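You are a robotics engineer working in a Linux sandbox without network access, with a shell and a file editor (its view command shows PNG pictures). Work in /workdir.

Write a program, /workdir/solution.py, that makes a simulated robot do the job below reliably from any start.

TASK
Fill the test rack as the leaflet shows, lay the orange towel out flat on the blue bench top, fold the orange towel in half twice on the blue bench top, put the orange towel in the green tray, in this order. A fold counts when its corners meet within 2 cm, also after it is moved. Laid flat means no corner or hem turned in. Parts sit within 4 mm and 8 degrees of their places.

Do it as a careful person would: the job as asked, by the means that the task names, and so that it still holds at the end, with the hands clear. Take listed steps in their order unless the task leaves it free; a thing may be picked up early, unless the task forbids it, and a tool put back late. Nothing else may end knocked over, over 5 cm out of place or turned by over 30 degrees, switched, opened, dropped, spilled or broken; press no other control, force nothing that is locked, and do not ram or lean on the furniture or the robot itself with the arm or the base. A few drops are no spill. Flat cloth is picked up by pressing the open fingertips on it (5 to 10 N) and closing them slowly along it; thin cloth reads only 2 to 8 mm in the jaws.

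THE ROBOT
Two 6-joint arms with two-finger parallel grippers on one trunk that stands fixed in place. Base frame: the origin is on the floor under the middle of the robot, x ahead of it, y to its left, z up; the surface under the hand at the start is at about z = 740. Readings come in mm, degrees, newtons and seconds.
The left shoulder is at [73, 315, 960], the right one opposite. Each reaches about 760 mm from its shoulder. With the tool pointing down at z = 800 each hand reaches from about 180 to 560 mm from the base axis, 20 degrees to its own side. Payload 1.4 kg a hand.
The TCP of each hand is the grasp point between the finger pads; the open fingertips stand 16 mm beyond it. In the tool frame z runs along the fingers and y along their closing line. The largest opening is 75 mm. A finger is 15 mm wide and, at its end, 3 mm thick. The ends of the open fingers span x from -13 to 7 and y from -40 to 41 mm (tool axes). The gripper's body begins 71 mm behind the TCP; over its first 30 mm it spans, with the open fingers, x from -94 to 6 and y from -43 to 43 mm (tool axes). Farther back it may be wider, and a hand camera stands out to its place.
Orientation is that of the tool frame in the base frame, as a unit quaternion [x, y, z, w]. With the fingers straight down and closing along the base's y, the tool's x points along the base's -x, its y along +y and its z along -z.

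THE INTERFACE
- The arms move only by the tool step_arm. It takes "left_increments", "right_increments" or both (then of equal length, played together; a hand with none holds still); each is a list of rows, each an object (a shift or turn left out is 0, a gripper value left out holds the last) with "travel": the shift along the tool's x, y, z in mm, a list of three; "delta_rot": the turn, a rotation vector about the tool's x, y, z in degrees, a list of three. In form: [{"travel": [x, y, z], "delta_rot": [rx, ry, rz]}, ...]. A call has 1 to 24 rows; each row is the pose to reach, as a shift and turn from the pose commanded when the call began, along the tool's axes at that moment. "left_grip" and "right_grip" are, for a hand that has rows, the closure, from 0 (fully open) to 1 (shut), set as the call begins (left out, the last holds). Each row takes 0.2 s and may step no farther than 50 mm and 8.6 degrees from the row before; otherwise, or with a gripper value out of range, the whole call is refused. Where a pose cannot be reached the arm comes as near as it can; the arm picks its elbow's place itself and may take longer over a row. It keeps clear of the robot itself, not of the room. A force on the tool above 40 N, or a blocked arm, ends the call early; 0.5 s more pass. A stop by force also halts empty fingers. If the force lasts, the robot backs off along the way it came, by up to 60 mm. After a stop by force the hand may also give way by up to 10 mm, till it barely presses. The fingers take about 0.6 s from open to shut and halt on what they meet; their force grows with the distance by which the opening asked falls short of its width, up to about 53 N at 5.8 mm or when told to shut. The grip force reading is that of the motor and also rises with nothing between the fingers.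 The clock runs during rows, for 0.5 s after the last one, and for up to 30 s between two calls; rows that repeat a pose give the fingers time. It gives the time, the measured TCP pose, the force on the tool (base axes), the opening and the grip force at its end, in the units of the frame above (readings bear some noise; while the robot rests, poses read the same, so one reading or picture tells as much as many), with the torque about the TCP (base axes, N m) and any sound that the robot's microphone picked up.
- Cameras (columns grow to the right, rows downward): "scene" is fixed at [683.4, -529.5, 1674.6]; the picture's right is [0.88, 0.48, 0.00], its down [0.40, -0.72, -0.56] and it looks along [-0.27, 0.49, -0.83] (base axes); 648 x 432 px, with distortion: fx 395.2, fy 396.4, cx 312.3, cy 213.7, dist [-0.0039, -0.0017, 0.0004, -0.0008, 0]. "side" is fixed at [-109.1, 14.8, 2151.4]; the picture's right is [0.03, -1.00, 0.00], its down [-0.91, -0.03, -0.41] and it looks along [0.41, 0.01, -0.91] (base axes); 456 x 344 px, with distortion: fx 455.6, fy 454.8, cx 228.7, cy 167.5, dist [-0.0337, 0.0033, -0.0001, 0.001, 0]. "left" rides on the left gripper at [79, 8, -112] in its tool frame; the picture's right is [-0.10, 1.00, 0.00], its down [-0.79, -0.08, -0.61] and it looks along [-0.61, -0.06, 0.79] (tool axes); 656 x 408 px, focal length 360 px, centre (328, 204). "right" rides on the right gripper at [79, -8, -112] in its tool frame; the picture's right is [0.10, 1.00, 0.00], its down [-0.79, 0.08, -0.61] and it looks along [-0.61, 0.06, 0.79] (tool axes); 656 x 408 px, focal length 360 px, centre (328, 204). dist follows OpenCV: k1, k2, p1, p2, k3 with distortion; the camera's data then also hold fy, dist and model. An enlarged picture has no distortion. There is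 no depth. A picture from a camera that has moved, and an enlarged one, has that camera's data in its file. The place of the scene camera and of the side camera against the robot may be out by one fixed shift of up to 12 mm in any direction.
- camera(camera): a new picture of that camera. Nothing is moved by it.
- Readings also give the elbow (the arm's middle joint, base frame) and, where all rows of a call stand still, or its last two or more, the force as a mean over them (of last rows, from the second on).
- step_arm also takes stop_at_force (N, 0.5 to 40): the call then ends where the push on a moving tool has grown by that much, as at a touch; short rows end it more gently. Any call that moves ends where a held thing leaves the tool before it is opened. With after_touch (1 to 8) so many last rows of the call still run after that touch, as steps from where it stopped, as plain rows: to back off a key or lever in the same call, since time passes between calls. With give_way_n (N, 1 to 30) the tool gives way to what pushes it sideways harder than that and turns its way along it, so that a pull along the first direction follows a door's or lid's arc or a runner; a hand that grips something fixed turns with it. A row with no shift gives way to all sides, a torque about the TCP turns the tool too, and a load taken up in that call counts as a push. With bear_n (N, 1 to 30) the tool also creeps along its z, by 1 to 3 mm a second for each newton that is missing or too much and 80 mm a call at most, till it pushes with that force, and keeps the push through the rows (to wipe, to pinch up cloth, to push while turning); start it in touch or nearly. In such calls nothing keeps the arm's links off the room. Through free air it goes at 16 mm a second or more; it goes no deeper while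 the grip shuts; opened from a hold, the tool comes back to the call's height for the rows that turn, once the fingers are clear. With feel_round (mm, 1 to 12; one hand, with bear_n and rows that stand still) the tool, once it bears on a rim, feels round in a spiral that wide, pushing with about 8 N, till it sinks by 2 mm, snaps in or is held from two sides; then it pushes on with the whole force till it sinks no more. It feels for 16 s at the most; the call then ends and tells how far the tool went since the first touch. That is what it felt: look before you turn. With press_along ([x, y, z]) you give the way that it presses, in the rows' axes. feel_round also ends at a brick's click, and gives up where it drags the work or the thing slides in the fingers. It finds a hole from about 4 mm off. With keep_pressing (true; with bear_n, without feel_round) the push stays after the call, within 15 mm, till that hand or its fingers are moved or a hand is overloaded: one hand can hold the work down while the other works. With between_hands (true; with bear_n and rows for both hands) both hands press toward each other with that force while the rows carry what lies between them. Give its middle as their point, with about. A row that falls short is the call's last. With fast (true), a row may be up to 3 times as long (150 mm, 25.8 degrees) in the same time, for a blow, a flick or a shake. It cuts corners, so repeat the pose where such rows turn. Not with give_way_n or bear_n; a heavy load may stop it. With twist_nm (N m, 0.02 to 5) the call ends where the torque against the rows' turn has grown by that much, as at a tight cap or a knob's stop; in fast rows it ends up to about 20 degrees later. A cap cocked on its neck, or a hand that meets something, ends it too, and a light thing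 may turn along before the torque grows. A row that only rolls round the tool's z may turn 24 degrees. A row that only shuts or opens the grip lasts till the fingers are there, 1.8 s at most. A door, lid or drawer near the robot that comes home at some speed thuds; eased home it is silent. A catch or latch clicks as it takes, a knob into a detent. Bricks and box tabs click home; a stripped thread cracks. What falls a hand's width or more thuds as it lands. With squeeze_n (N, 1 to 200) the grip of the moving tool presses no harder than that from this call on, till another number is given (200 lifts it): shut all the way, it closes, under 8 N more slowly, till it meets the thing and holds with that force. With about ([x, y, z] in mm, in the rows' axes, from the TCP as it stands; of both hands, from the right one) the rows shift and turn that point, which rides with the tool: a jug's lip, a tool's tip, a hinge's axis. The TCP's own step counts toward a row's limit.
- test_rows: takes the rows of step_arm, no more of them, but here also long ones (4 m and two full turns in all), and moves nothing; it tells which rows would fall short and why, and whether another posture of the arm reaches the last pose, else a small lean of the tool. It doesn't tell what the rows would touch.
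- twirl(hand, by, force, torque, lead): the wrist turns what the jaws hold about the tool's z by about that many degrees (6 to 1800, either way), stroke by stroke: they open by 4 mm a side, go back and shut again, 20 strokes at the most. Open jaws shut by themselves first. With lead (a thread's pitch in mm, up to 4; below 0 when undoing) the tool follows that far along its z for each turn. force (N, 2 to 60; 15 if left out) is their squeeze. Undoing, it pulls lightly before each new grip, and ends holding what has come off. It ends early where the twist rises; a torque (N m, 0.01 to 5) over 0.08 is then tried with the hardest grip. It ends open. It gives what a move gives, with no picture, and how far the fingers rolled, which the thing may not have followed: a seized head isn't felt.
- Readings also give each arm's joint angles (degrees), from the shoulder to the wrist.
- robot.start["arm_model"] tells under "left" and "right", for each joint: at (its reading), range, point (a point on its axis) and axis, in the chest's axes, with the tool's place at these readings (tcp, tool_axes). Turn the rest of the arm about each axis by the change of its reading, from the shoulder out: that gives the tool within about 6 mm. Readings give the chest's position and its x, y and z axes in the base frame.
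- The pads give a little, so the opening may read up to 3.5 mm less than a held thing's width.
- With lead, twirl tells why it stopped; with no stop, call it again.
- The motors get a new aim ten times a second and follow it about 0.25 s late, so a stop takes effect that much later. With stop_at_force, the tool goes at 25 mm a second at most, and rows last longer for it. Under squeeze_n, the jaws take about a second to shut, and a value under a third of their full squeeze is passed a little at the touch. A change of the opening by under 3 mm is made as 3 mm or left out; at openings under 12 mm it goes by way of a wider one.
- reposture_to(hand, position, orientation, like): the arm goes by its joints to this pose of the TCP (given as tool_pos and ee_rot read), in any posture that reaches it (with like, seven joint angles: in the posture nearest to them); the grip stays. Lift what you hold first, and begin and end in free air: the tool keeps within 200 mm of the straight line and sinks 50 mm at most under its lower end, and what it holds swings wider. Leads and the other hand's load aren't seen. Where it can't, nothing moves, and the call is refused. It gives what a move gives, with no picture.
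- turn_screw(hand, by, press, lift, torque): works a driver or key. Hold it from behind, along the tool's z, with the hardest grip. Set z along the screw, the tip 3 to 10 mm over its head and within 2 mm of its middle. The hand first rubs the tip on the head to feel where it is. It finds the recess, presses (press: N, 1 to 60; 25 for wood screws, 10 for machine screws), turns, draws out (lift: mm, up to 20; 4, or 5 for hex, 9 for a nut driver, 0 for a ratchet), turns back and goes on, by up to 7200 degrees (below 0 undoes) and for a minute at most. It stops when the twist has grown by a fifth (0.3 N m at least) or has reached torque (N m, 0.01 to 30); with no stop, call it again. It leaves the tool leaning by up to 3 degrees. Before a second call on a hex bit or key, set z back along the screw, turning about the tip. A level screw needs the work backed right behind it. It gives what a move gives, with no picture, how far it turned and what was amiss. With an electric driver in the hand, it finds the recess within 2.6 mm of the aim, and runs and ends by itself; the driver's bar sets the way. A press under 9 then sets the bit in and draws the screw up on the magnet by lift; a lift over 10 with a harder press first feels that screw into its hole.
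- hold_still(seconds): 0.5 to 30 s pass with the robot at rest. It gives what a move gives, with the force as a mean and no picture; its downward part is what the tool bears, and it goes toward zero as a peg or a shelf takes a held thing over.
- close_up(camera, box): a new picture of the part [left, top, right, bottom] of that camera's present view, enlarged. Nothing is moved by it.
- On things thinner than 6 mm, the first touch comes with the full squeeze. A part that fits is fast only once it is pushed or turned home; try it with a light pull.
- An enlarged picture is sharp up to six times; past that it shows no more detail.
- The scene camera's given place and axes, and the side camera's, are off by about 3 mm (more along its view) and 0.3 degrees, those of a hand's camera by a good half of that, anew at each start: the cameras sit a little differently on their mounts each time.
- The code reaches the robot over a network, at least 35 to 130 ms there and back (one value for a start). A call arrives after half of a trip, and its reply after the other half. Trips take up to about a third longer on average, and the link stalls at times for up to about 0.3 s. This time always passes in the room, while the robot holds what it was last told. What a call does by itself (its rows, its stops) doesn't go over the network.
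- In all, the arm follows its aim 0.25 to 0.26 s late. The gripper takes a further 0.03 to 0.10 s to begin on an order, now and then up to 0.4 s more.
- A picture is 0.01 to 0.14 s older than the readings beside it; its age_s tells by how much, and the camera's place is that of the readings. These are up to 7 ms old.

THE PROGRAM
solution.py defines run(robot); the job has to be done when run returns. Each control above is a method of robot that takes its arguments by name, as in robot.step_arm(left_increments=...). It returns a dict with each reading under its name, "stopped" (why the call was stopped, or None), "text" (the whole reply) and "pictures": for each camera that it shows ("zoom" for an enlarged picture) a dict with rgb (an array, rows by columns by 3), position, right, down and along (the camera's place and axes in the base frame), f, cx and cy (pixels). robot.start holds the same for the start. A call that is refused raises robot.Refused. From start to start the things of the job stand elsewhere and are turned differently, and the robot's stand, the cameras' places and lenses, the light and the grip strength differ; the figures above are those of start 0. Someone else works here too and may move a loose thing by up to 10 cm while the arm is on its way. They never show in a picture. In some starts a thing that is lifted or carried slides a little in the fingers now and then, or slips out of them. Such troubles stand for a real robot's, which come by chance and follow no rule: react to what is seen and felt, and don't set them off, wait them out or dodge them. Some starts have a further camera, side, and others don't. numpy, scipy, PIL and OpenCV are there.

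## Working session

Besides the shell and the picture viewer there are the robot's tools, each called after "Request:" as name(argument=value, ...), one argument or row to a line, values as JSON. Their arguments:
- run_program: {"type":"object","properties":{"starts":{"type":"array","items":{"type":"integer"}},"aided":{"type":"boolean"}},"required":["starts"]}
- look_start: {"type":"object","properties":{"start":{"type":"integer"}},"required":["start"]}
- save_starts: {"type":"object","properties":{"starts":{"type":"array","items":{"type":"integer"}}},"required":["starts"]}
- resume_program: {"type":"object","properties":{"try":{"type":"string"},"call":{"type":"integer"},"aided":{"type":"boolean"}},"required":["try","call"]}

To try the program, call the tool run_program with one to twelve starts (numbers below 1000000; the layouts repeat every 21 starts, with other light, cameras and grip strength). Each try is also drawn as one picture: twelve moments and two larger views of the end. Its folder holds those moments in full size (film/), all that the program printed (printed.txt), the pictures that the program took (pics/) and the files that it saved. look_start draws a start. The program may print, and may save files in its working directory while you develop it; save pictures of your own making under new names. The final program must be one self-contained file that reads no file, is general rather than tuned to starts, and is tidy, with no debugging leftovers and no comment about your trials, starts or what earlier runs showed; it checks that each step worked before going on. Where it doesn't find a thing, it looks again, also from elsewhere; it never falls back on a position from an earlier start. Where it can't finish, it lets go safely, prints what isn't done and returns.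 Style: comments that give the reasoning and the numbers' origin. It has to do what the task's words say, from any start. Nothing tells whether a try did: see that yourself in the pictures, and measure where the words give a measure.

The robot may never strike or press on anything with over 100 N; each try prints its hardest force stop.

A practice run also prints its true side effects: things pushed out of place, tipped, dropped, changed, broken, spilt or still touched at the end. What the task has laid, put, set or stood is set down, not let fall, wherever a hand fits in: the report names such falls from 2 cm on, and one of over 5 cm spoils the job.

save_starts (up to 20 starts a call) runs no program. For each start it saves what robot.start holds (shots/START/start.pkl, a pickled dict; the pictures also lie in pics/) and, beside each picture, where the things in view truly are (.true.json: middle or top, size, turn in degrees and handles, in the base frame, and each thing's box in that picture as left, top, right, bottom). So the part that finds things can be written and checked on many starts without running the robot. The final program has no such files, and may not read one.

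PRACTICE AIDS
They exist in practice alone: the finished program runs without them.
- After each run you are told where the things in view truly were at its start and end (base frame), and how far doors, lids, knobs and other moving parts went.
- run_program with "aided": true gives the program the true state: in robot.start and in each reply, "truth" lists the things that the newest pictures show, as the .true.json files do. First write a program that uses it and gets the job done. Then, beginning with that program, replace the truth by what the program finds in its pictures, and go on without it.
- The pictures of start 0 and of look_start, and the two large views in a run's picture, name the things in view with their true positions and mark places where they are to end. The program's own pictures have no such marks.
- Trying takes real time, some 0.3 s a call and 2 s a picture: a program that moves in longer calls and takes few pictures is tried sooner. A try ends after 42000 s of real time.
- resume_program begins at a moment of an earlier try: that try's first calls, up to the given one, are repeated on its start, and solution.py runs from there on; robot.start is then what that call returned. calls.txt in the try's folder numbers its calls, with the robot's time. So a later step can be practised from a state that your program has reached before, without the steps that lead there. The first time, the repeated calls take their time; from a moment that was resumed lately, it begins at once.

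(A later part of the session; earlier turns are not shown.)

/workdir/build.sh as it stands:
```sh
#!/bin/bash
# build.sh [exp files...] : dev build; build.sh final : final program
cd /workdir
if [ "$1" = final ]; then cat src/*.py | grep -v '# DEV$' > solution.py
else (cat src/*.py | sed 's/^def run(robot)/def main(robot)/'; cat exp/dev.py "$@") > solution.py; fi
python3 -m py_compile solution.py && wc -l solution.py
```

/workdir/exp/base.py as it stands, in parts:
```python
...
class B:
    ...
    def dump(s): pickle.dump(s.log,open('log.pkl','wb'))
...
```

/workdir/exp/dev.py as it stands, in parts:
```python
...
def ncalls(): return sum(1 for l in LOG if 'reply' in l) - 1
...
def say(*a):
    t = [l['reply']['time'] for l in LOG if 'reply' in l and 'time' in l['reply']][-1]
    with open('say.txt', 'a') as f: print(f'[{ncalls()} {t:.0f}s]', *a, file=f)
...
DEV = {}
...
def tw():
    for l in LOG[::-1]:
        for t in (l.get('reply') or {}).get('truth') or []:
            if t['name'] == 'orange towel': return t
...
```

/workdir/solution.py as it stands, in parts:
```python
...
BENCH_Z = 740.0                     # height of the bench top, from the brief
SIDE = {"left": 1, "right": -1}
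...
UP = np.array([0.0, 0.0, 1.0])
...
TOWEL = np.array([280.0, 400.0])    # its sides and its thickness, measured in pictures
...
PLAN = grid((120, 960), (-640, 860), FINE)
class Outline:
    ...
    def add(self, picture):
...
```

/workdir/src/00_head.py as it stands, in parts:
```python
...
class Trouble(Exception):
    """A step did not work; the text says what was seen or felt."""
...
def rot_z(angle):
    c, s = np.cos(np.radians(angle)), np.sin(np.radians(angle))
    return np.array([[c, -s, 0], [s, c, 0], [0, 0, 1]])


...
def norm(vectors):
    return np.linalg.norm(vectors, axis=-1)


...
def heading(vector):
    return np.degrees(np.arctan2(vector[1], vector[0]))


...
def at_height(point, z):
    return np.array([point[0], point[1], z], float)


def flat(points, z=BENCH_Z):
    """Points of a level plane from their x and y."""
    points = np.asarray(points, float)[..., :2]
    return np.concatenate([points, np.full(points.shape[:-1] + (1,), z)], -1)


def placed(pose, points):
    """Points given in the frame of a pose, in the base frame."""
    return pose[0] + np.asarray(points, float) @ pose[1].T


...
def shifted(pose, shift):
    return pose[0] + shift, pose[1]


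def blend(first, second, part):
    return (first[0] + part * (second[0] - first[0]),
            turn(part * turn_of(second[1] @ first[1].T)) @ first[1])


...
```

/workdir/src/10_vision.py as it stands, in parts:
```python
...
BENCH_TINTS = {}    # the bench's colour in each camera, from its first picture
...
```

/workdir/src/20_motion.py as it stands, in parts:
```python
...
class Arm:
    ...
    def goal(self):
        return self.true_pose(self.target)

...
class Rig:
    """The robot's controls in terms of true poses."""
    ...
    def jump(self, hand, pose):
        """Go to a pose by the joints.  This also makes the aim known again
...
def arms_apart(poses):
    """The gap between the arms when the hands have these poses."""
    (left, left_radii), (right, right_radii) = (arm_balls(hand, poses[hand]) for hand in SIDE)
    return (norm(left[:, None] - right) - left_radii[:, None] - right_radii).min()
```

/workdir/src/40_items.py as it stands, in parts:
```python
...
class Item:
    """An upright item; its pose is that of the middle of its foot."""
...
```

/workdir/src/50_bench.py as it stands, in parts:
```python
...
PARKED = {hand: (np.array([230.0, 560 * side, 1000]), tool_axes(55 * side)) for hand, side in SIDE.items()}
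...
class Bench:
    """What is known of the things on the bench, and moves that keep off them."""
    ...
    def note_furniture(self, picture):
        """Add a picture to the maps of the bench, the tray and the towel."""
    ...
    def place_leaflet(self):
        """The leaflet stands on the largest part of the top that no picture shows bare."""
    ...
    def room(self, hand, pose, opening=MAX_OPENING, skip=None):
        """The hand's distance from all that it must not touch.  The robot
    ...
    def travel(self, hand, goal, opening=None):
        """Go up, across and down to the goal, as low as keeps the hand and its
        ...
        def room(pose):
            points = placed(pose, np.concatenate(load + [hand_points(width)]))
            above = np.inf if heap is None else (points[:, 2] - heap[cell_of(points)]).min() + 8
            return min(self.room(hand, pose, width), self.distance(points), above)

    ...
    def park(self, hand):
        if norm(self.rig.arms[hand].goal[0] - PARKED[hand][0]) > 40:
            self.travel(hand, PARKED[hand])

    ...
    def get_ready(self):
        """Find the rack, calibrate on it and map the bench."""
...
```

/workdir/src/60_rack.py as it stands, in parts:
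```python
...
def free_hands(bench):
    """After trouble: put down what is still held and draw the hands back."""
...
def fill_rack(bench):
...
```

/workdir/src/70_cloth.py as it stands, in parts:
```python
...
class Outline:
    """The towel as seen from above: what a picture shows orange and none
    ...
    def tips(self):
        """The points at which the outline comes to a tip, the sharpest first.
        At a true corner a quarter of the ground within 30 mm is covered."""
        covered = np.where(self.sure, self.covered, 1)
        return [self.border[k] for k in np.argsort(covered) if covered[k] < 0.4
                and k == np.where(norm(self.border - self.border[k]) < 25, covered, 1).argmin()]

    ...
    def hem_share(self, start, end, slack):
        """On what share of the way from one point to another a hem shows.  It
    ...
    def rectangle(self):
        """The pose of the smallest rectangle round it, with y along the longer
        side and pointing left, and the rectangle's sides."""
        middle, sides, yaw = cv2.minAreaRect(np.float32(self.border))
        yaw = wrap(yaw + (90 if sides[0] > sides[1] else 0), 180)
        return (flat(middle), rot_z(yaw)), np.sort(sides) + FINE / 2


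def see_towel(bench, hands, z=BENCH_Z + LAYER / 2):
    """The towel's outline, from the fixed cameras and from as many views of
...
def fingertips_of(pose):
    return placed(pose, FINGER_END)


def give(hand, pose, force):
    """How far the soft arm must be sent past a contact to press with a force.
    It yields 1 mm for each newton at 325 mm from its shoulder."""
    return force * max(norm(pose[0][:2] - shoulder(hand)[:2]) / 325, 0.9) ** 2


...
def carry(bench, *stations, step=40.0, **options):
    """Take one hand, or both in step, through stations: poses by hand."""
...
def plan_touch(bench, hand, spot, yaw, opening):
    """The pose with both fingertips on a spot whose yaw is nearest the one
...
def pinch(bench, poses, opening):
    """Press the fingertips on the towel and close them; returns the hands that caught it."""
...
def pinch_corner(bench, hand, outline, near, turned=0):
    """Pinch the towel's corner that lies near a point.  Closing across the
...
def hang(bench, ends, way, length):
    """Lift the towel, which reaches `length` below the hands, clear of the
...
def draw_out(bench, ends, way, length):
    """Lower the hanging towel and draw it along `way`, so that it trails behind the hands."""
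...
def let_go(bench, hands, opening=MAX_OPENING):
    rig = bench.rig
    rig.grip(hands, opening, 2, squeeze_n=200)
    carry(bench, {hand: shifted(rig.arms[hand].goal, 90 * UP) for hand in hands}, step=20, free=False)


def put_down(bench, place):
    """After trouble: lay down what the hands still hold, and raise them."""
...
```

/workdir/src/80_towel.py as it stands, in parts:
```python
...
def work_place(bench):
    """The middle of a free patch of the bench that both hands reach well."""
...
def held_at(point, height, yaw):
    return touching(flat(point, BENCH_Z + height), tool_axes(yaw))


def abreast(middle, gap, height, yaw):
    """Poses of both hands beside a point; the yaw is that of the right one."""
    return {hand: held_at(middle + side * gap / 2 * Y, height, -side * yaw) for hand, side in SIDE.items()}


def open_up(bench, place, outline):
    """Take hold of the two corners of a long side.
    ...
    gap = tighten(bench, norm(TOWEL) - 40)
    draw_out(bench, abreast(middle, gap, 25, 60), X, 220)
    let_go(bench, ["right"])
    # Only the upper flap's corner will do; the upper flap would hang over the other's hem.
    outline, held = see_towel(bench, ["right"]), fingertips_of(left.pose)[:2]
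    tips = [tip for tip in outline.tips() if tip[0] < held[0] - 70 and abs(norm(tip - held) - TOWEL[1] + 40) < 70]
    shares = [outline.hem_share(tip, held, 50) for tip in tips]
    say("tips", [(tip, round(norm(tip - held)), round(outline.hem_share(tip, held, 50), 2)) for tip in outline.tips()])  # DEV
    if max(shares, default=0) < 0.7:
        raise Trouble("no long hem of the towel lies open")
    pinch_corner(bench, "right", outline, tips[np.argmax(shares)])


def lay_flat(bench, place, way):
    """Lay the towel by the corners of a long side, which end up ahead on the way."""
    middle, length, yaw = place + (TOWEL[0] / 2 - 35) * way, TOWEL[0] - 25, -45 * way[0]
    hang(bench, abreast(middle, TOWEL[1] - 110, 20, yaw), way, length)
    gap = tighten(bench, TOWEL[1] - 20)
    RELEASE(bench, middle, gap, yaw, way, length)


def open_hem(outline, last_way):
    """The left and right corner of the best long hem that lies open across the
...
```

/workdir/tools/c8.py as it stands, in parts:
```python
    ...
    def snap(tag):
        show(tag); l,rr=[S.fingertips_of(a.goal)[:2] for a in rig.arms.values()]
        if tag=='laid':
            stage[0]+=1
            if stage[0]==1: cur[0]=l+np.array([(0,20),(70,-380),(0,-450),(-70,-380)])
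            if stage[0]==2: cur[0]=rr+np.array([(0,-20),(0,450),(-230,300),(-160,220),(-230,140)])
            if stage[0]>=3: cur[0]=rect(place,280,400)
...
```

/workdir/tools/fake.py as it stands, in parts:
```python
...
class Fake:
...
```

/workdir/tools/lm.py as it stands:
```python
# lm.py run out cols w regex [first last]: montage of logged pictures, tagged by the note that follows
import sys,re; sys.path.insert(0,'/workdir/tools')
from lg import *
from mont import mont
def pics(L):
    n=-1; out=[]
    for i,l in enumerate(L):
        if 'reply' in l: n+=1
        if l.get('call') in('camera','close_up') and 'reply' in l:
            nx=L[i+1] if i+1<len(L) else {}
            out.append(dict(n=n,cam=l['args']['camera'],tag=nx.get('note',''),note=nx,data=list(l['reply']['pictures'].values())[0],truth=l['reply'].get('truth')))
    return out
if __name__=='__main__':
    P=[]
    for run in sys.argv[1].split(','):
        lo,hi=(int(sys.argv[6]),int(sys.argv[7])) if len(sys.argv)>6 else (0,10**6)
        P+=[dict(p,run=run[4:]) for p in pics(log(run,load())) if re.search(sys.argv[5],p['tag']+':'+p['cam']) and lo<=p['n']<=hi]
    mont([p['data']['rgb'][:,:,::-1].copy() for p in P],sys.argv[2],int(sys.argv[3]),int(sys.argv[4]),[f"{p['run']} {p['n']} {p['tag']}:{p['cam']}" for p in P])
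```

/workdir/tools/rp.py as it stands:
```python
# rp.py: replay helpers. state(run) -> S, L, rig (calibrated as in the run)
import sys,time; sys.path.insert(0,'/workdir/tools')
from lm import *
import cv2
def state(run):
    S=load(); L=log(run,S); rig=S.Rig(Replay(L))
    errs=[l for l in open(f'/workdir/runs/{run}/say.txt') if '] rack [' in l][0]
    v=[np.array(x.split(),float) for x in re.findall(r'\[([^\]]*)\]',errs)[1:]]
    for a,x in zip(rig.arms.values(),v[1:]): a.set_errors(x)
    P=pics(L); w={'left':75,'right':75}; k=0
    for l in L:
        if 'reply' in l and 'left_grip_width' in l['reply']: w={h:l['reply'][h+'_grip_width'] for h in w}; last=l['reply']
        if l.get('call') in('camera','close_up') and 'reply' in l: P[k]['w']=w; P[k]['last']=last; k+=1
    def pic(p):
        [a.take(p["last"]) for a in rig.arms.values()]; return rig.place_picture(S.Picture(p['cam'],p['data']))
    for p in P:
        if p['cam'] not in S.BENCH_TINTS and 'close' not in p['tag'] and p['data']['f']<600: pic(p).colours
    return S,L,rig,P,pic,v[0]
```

```bash
cd /workdir; cat > exp/t3.py <<'E'

import os, random
R = random.Random(os.urandom(4))
def keep(tag, **k):
    "checkpoint for resume_program"
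    b = DEV['bench']; r = b.rig.robot; b.rig.robot = None
    pickle.dump(dict(bench=b, tints=BENCH_TINTS, tag=tag, **k), open(f'cp{ncalls()}.pkl', 'wb')); b.rig.robot = r; say('CHECKPOINT', tag)
def RELEASE(bench, middle, gap, yaw, way, length):
    kind = R.choice(['press', 18, 40]); say('RELEASE', kind, 'gap', round(gap))
    ends = abreast(middle, gap + 4, 15 if kind == 'press' else kind, yaw); draw_out(bench, ends, way, length)
    if kind == 'press':
        carry(bench, {h: shifted(p, -(10 + give(h, p, 4)) * UP) for h, p in ends.items()}, step=10, free=False)
    let_go(bench, list(SIDE), 60)
def corners(): return np.array(tw()['own_corners'])
def true_flat():
    c = corners(); d = norm(c - np.roll(c, -1, 0)); return d, (d > [375, 258, 375, 258]).all() and c[:, 2].max() < 755
def look_all(bench, tag, z=BENCH_Z + 2.5):
    o = see_towel(bench, list(SIDE), z); r, sides = o.rectangle()
    for h in SIDE: bench.park(h)
    snap(tag); c = corners()
    gaps = [round(norm(o.border - p[:2]).min()) for p in placed(r, flat(sides / 2 * [(-1, -1), (-1, 1), (1, 1), (1, -1)], 0))]
    say('RECT', tag, r[0][:2], round(heading(r[1][:, 0])), sides, 'area', round(len(o.cells) * 4 / TOWEL.prod(), 3), 'fill', round(len(o.cells) * 4 / sides.prod(), 3), 'gaps', gaps, 'lines', o.lines.sum(), 'sure', round(o.sure.mean(), 2),
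        'true', np.int32([norm(c[a] - c[b]) for a, b in ((0, 1), (2, 3), (1, 2), (3, 0), (0, 2), (1, 3))]), tw()['lies_open'])
    return o, r, sides
def take(bench, spots, opening, tag):
    "spots: hand -> (spot, yaw)"
    todo = dict(spots)
    for go in range(3):
        poses = {h: plan_touch(bench, h, s, y, opening) for h, (s, y) in todo.items()}
        if any(p is None for p in poses.values()): raise Trouble('no pose')
        for h, p in poses.items(): bench.travel(h, shifted(p, 60 * UP), opening)
        got = pinch(bench, poses, opening)
        say('take', tag, 'open', opening, [(h, bench.rig.arms[h].width, h in got, round(heading(np.cross(p[1][:, 1], UP)))) for h, p in poses.items()])
        todo = {h: v for h, v in todo.items() if h not in got}; opening = min(opening + 12, 75)
        if not todo: return snap('took')
    raise Trouble('no catch')
def arc(bench, starts, ends, top):
    mid = {h: shifted(blend(starts[h], ends[h], 0.5), top * UP) for h in starts}
    late = {h: shifted(blend(starts[h], ends[h], 0.9), 0.25 * top * UP) for h in starts}
    carry(bench, mid, late, ends, step=20, free=False); snap('laid')
def fold1(bench, r, sides, kind):
    u, v = r[1].T[:2]; yaw = heading(u); op = 56; say('FOLD1', kind, op)
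    if kind == 'mid':
        take(bench, {h: (flat(r[0] + s * (sides[1] / 2 - 22) * v, BENCH_Z + 5), yaw - 90 * s) for h, s in SIDE.items()}, op, 'f1')
        way = -X; middle = DEV['place'] - 50 * X; L = 138 - op / 2; gap = sides[1] - 44
        hang(bench, abreast(middle, gap + 8, 15, 90), way, L + 5); draw_out(bench, abreast(middle, gap + 8, 15, 90), way, L + 25)
    else:
        d = sides[0] / 2 - 18
        take(bench, {h: (flat(r[0] + s * (sides[1] / 2 - 30) * v + d * u, BENCH_Z + 5), yaw - 90 * s) for h, s in SIDE.items()}, op, 'f1')
        st = {h: bench.rig.arms[h].goal for h in SIDE}; e = -sides[0] / 2 + op / 2 + (18 + op / 2) - 4
        ends = {h: held_at(r[0] + s * (sides[1] / 2 - 27) * v + e * u, 22, yaw - 90 * s) for h, s in SIDE.items()}
        arc(bench, st, ends, 0.75 * (d - e) / 2)
    let_go(bench, list(SIDE))
def fold2(bench, r, sides, kind, open_side):
    u, v = r[1].T[:2]; yaw = heading(u); op = R.choice([56, 72]); off = R.choice([0, 25]); say('FOLD2', kind, op, off)
    if kind == 'mid':
        h = 'right'; take(bench, {h: (flat(r[0] + off * open_side * u, BENCH_Z + 10), yaw)}, op, 'f2')
        ends = {h: held_at(DEV['place'] - 60 * Y, 25, 0)}; L = 200 - op / 2
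        hang(bench, ends, -Y, L + 10); draw_out(bench, ends, -Y, L + 25)
    else:
        h = 'left'; d = sides[1] / 2 - op / 2 + 8
        take(bench, {h: (flat(r[0] + d * v + off * open_side * u, BENCH_Z + 10), yaw)}, op, 'f2')
        e = -sides[1] / 2 + op / 2 + (op - 8) - 6
        arc(bench, {h: bench.rig.arms[h].goal}, {h: held_at(r[0] + e * v + off * open_side * u, 32, yaw)}, 0.75 * (d - e) / 2)
    let_go(bench, [h])
def transfer(bench, r, sides, open_x, open_y):
    u, v = r[1].T[:2]; yaw = heading(u); kind = R.choice(['spine', 'ends', 'corners', 'side']); op = R.choice([56, 72]); h = 'right'
    tray = flat(bench.tray.mean(0)); say('TRANSFER', kind, op)
    local, closing, way = {'spine': ([0, -open_y * (sides[1] / 2 - 25)], 0, -open_y * Y), 'ends': ([0, open_y * (sides[1] / 2 - 28)], 0, open_y * Y),
        'corners': ([open_x * (sides[0] / 2 - op / 2 - 10), open_y * (sides[1] / 2 - 28)], 90, open_y * Y), 'side': ([open_x * (sides[0] / 2 - 25), 0], 90, open_x * X)}[kind]
    local = flat(local, 0); take(bench, {h: (flat(placed(r, local), BENCH_Z + 18), yaw + closing)}, op, 'tr')
    L = abs(way[:2]) @ sides - 25; ends = {h: held_at(tray + local, 45, closing)}
    DEV['mid'] = tray + [0, 100, 60]
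    g = bench.rig.arms[h].goal; carry(bench, {h: shifted(g, (L + 90) * UP - 0.5 * L * way)}, free=False)
    hi = at_height(ends[h][0] - (L - 5) * way, BENCH_Z + L + 110); carry(bench, {h: (hi, ends[h][1])}, free=False); snap('hang')
    carry(bench, {h: (at_height(hi, BENCH_Z + L + 25), ends[h][1])}, ends, step=20, free=False); snap('laid')
    let_go(bench, [h]); bench.park(h); snap('tray'); c = corners(); say('INTRAY', np.int32([norm(c[a] - c[b]) for a, b in ((0, 1), (2, 3), (1, 2), (3, 0), (0, 2), (1, 3))]))
def late(): return time.time() - DEV['t0'] > DEV['limit']
def spread(bench, place):
    o = see_towel(bench, list(SIDE)); way = 0 * X; laid = 0
    for go in range(7):
        try:
            hem = open_hem(o, way) if laid < 3 else None
            if hem:
                pair, way = hem; say('REFINE', way); laid += 1
                for h in SIDE: pinch_corner(bench, h, o, pair[h], 180 * (way[0] > 0))
            else:
                say('OPEN'); laid = 0; open_up(bench, place, o); way = -X
            lay_flat(bench, place, way)
        except Trouble as t:
            say('TROUBLE', t); put_down(bench, place)
        o, r, sides = look_all(bench, 'flat')
        if true_flat()[1] and laid: keep('flat'); return r, sides
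        if late(): return
def towel(bench):
    place = work_place(bench); DEV['place'] = place; say('place', place)
    while not late():
        DEV['mid'] = place + 60 * UP
        got = spread(bench, place)
        if not got: return
        try:
            k1 = R.choice(['mid', 'mid', 'mid', 'hem']); fold1(bench, *got, k1); o, r, sides = look_all(bench, 'fold1', BENCH_Z + 5); keep('fold1')
            if sides[0] > 190 or sides[0] < 110: continue
            ox = 1 if k1 == 'mid' else -1
            k2 = R.choice(['mid', 'end']); fold2(bench, r, sides, k2, ox); o, r, sides = look_all(bench, 'fold2', BENCH_Z + 10); keep('fold2')
            if sides[1] > 250 or sides[1] < 170 or sides[0] > 185: continue
            return transfer(bench, r, sides, ox, 1 if k2 == 'mid' else -1)
        except Trouble as t:
            say('TROUBLE', t); put_down(bench, place)
def main(robot):
    bench = Bench(Rig(robot)); DEV.update(rig=bench.rig, t0=time.time(), bench=bench, limit=5400)
    bench.get_ready(); say("rack", bench.rack[0], *[arm.errors for arm in bench.rig.arms.values()])
    try: fill_rack(bench); print('rack ok')
    except Trouble as t: say('RACKFAIL', t); print('RACKFAIL', t); free_hands(bench)
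    keep('racked'); towel(bench)
E
./build.sh exp/t3.py; cat > tools/h2.py <<'E'
from rp import *
for s in sys.argv[1].split(','):
    run='011_start'+s; S,L,rig,P,pic,_=state(run); T=open(f'runs/{run}/say.txt').read(); S.note=S.say=lambda *a,**k:None
    b=S.Bench(rig)
    for p in P[:30]:
        if p['data']['f']<600: b.note_furniture(pic(p))
    for n in re.findall(r'\[(\d+) \d+s\] tips',T):
        n=int(n); o=S.Outline(b)
        for p in P:
            if n-5<=p['n']<=n and p['tag']=='outline': o.add(pic(p)); last=p['last']
        lg=[p for p in P if p['n']<=n and p['tag']=='snap-laid'][-1]['last']
        print(s,n,[(np.int32(t).tolist(),[(round(S.norm(t-np.array(lg[h+'_tool_pos'][:2]))),round(float(o.hem_share(t,np.array(lg[h+'_tool_pos'][:2]),50)),2)) for h in ('left','right')]) for t in o.tips() if t[0]<lg['left_tool_pos'][0]-70])
E
python3 tools/h2.py 0,2,3,7,9,11,13,15
```

```text
2121 solution.py
0 123 [([364, 154], [(191, 0.94), (323, 0.44)]), ([392, -12], [(300, 1.0), (175, 1.0)])]
0 181 [([364, 154], [(211, 1.0), (351, 0.98)])]
0 239 [([338, 204], [(193, 1.0), (368, 0.7)])]
2 114 [([330, 148], [(319, 1.0), (231, 1.0)]), ([310, 272], [(247, 1.0), (334, 0.3)])]
2 173 [([348, 268], [(227, 1.0), (318, 0.36)]), ([342, 110], [(355, 0.9), (206, 1.0)])]
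2 230 [([366, 392], [(161, 1.0), (356, 0.62)]), ([420, 200], [(172, 0.88), (160, 1.0)])]
2 290 [([344, 300], [(218, 1.0), (355, 0.56)]), ([374, 100], [(360, 1.0), (178, 1.0)])]
3 155 [([358, 64], [(293, 0.9), (204, 1.0)]), ([366, 164], [(210, 0.78), (277, 0.54)])]
3 217 [([374, -26], [(385, 0.94), (157, 0.94)])]
7 118 [([440, 2], [(317, 1.0), (135, 1.0)]), ([386, 158], [(231, 0.86), (273, 0.68)])]
7 174 [([398, 34], [(349, 1.0), (215, 1.0)]), ([420, 186], [(216, 1.0), (318, 0.3)])]
7 238 [([404, -104], [(424, 0.22), (166, 0.98)]), ([374, 282], [(204, 0.98), (379, 0.16)])]
9 201 [([410, 10], [(355, 0.84), (189, 1.0)]), ([418, 202], [(199, 0.78), (328, 0.34)])]
11 116 [([382, 38], [(240, 0.74), (199, 0.42)]), ([382, 0], [(271, 0.86), (175, 0.56)])]
11 175 [([320, 120], [(251, 0.96), (324, 0.72)]), ([370, 12], [(295, 0.8), (211, 1.0)])]
11 243 [([404, -62], [(337, 0.8), (133, 1.0)]), ([368, 184], [(172, 0.96), (339, 0.74)])]
13 131 [([310, 358], [(230, 0.96), (346, 0.46)]), ([348, 222], [(293, 1.0), (216, 0.84)])]
13 259 [([342, 228], [(288, 1.0), (223, 1.0)]), ([372, 382], [(162, 1.0), (333, 0.32)])]
15 112 [([368, 202], [(178, 0.86), (296, 0.4)]), ([354, 72], [(277, 0.96), (206, 1.0)])]
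15 168 [([400, 310], [(120, 1.0), (371, 0.68)])]
15 227 [([352, 40], [(338, 0.8), (211, 1.0)])]
```

```bash
cd /workdir; sed -i 's/if max(shares, default=0) < 0.7:/if max(shares, default=0) < 0.75:/' src/80_towel.py; ./build.sh exp/t3.py; cat > tools/c9.py <<'E'
from rp import *
# kinematic dry run of exp/t3 with synthetic outlines
from fake import Fake
import traceback,os
os.makedirs('/tmp/fake',exist_ok=True)
for s,variant in [(int(a.split(':')[0]),a.split(':')[1].split(',')) for a in sys.argv[1:]]:
    os.chdir('/workdir'); S,L,rig,P,pic,r=state(f'009_start{s}'); b=S.Bench(rig); b.rack=(r,S.rot_z(0))
    n=int(re.findall(r'\[(\d+) \d+s\] items',open(f'runs/009_start{s}/say.txt').read())[0]); os.chdir('/tmp/fake')
    for p in P:
        if p['n']<=n and p['data']['f']<600: b.note_furniture(pic(p))
    b.place_leaflet(); place=S.work_place(b); print('==',s,place,b.tray.mean(0))
    b.racked={hole:S.Item(kind,(S.flat(hole,-22),np.eye(3))) for kind,hole in S.STEPS}
    S.note=lambda *a,**k:None
    o0=S.Outline(b).add(pic([p for p in P if p['cam']=='scene'][0]))
    f=Fake(s,S); rig.robot=f; S.tw=lambda:dict(own_corners=np.zeros((4,3)),lies_open=0); S.true_flat=lambda:(0,True)
    for h in S.SIDE: rig.jump(h,S.PARKED[h])
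    S.holds_cloth=lambda a:True; cur=[o0.border]; real=S.Outline.add
    class Pic:
        def project(s,p): return np.stack(np.meshgrid(np.arange(p.shape[1]),np.arange(p.shape[0])),-1).astype(float)
        def sees(s,p): return np.ones(p.shape[:2],bool)
    def add(self,_):
        m=cv2.fillPoly(np.zeros(S.PLAN.shape[:2],np.float32),[np.int32((np.array(cur[0])[:,:2]-S.PLAN[0,0])[:,::-1]/2)],1); p=Pic(); p.colours=dict(orange=m,bench=1-m,green=0*m); p.smooth=np.ones(m.shape+(3,),np.float32); return real(self,p)
    S.Outline.add=add; rig.look=lambda *a:Pic()
    def show(tag): print('  ',tag,[(np.int32(S.fingertips_of(a.goal)).tolist(),round(np.degrees(np.arccos(min(1,-a.goal[1][2,2]))))) for a in rig.arms.values()],round(S.arms_apart({h:a.goal for h,a in rig.arms.items()})),[round(b.room(h,a.goal,0)) for h,a in rig.arms.items()])
    def rect(c,a,d): return c[:2]+np.array([(-1,-1),(1,-1),(1,1),(-1,1)])*[a/2,d/2]
    stage=[0]; mode=['']
    def say(*a):
        if a[0].split()[0] in('FOLD1','FOLD2','TRANSFER','OPEN','REFINE'): mode[0]=a[0]; stage[0]=0
        if a[0].split()[0] in('FOLD1','FOLD2','TRANSFER','OPEN','REFINE','TROUBLE','tips','RELEASE'): print(*a)
        if a[0]=='TROUBLE': raise SystemExit
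    S.say=say
    def snap(tag):
        if tag in('hang','laid','took'): show(tag)
        l,rr=[S.fingertips_of(a.goal)[:2] for a in rig.arms.values()]
        if tag=='laid':
            stage[0]+=1
            if mode[0]=='OPEN' and stage[0]==1: cur[0]=l+np.array([(0,20),(70,-380),(0,-450),(-70,-380)])
            elif mode[0]=='OPEN' and stage[0]==2: cur[0]=l+np.array([(0,20),(0,-450),(-210,-290),(0,-10)])
            elif mode[0] in('OPEN','REFINE'): cur[0]=rect(place,275,395)
            elif mode[0]=='FOLD1': cur[0]=rect(place+(10 if variant[0]=='mid' else -40)*S.X,140,395)
            elif mode[0]=='FOLD2': cur[0]=rect(place+([10,30,0] if variant[1]=='mid' else [-40,-70,0]),140,200)
    S.snap=snap; S.DEV.update(bench=b,t0=time.time(),limit=1e9); S.keep=lambda *a:None
    S.R.choice=lambda c: variant[0] if 'hem' in c else variant[1] if 'end' in c else variant[2] if 'spine' in c else c[0]
    try: S.towel(b)
    except (Exception,SystemExit): print(traceback.format_exc()[-700:])
    print(f.t)
E
time python3 tools/c9.py 1:mid,mid,spine 13:hem,end,side 2>&1 | cut -c1-200
```

```text
2121 solution.py
== 1 [500.  35. 740.] [ 630. -350.  755.]
OPEN
   hang [([480, -105, 1225], 72), ([228, -558, 984], 0)] 362 [352, 145]
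   laid [([480, 381, 765], 0), ([228, -558, 984], 0)] 523 [35, 145]
   hang [([367, 295, 988], 0), ([367, -155, 988], 2)] 231 [178, 170]
   laid [([617, 297, 764], 10), ([617, -157, 765], 16)] 242 [34, 33]
tips [(array([614., 284.]), 18, np.float64(0.28)), (array([ 614., -152.]), 454, np.float64(1.0)), (array([406.,   6.]), 364, np.float64(1.0))]
RELEASE press gap 386
   hang [([677, 225, 1018], 48), ([677, -155, 1018], 52)] 233 [157, 122]
   laid [([397, 229, 754], 0), ([397, -159, 755], 0)] 189 [25, 25]
REFINE [1. 0. 0.]
RELEASE press gap 382
   hang [([322, 225, 1018], 4), ([322, -155, 1019], 4)] 225 [146, 181]
   laid [([602, 228, 755], 8), ([602, -158, 754], 10)] 229 [24, 24]
FOLD1 mid 56
   took [([499, 210, 759], 0), ([499, -142, 760], 0)] 115 [30, 30]
   hang [([595, 215, 883], 10), ([595, -145, 883], 14)] 134 [124, 124]
   laid [([449, 215, 755], 0), ([449, -145, 755], 0)] 123 [25, 25]
FOLD2 mid 56 0
   took [([228, 558, 984], 0), ([510, 33, 765], 18)] 368 [145, 33]
   hang [([228, 558, 984], 0), ([500, 186, 950], 46)] 280 [145, 217]
   laid [([228, 558, 984], 0), ([500, -24, 765], 6)] 417 [145, 34]
TRANSFER spine 56
   took [([228, 558, 983], 0), ([510, -11, 773], 16)] 397 [145, 42]
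   hang [([228, 558, 983], 0), ([629, -254, 1010], 38)] 519 [145, 160]
   laid [([228, 558, 983], 0), ([629, -425, 784], 22)] 525 [145, 13]
335.60000000000014
== 13 [395. 235. 740.] [ 422.5 -145.   755. ]
OPEN
   hang [([375, 94, 1225], 50), ([228, -558, 984], 0)] 465 [236, 147]
   laid [([374, 581, 765], 0), ([228, -558, 984], 0)] 532 [35, 147]
   hang [([262, 495, 989], 0), ([262, 44, 988], 10)] 207 [156, 150]
   laid [([512, 497, 765], 0), ([512, 42, 765], 16)] 255 [35, 33]
tips [(array([510., 484.]), 9, np.float64(0.62)), (array([510.,  48.]), 445, np.float64(1.0)), (array([302., 206.]), 356, np.float64(1.0))]
RELEASE press gap 386
   hang [([572, 425, 1018], 28), ([572, 44, 1019], 52)] 241 [96, 99]
   laid [([292, 429, 755], 0), ([292, 40, 754], 0)] 189 [25, 24]
REFINE [1. 0. 0.]
RELEASE press gap 384
   hang [([217, 425, 1018], 10), ([217, 44, 1018], 8)] 157 [64, 147]
   laid [([497, 428, 755], 0), ([497, 41, 755], 6)] 231 [25, 19]
FOLD1 hem 56
   took [([514, 402, 760], 0), ([514, 65, 759], 25)] 153 [30, 28]
   laid [([325, 405, 762], 0), ([325, 62, 762], 0)] 105 [32, 32]
FOLD2 end 56 0
   took [([354, 412, 765], 0), ([228, -558, 984], 0)] 527 [35, 147]
   laid [([354, 105, 771], 0), ([228, -558, 984], 0)] 398 [42, 147]
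TRANSFER side 56
   took [([228, 558, 984], 0), ([308, 164, 773], 16)] 171 [147, 42]
   hang [([228, 558, 984], 0), ([487, -145, 950], 2)] 478 [147, 172]
   laid [([228, 558, 984], 0), ([377, -144, 785], 0)] 403 [147, 15]
317.6000000000001
real	0m15.236s
user	0m13.852s
sys	0m0.495s
```

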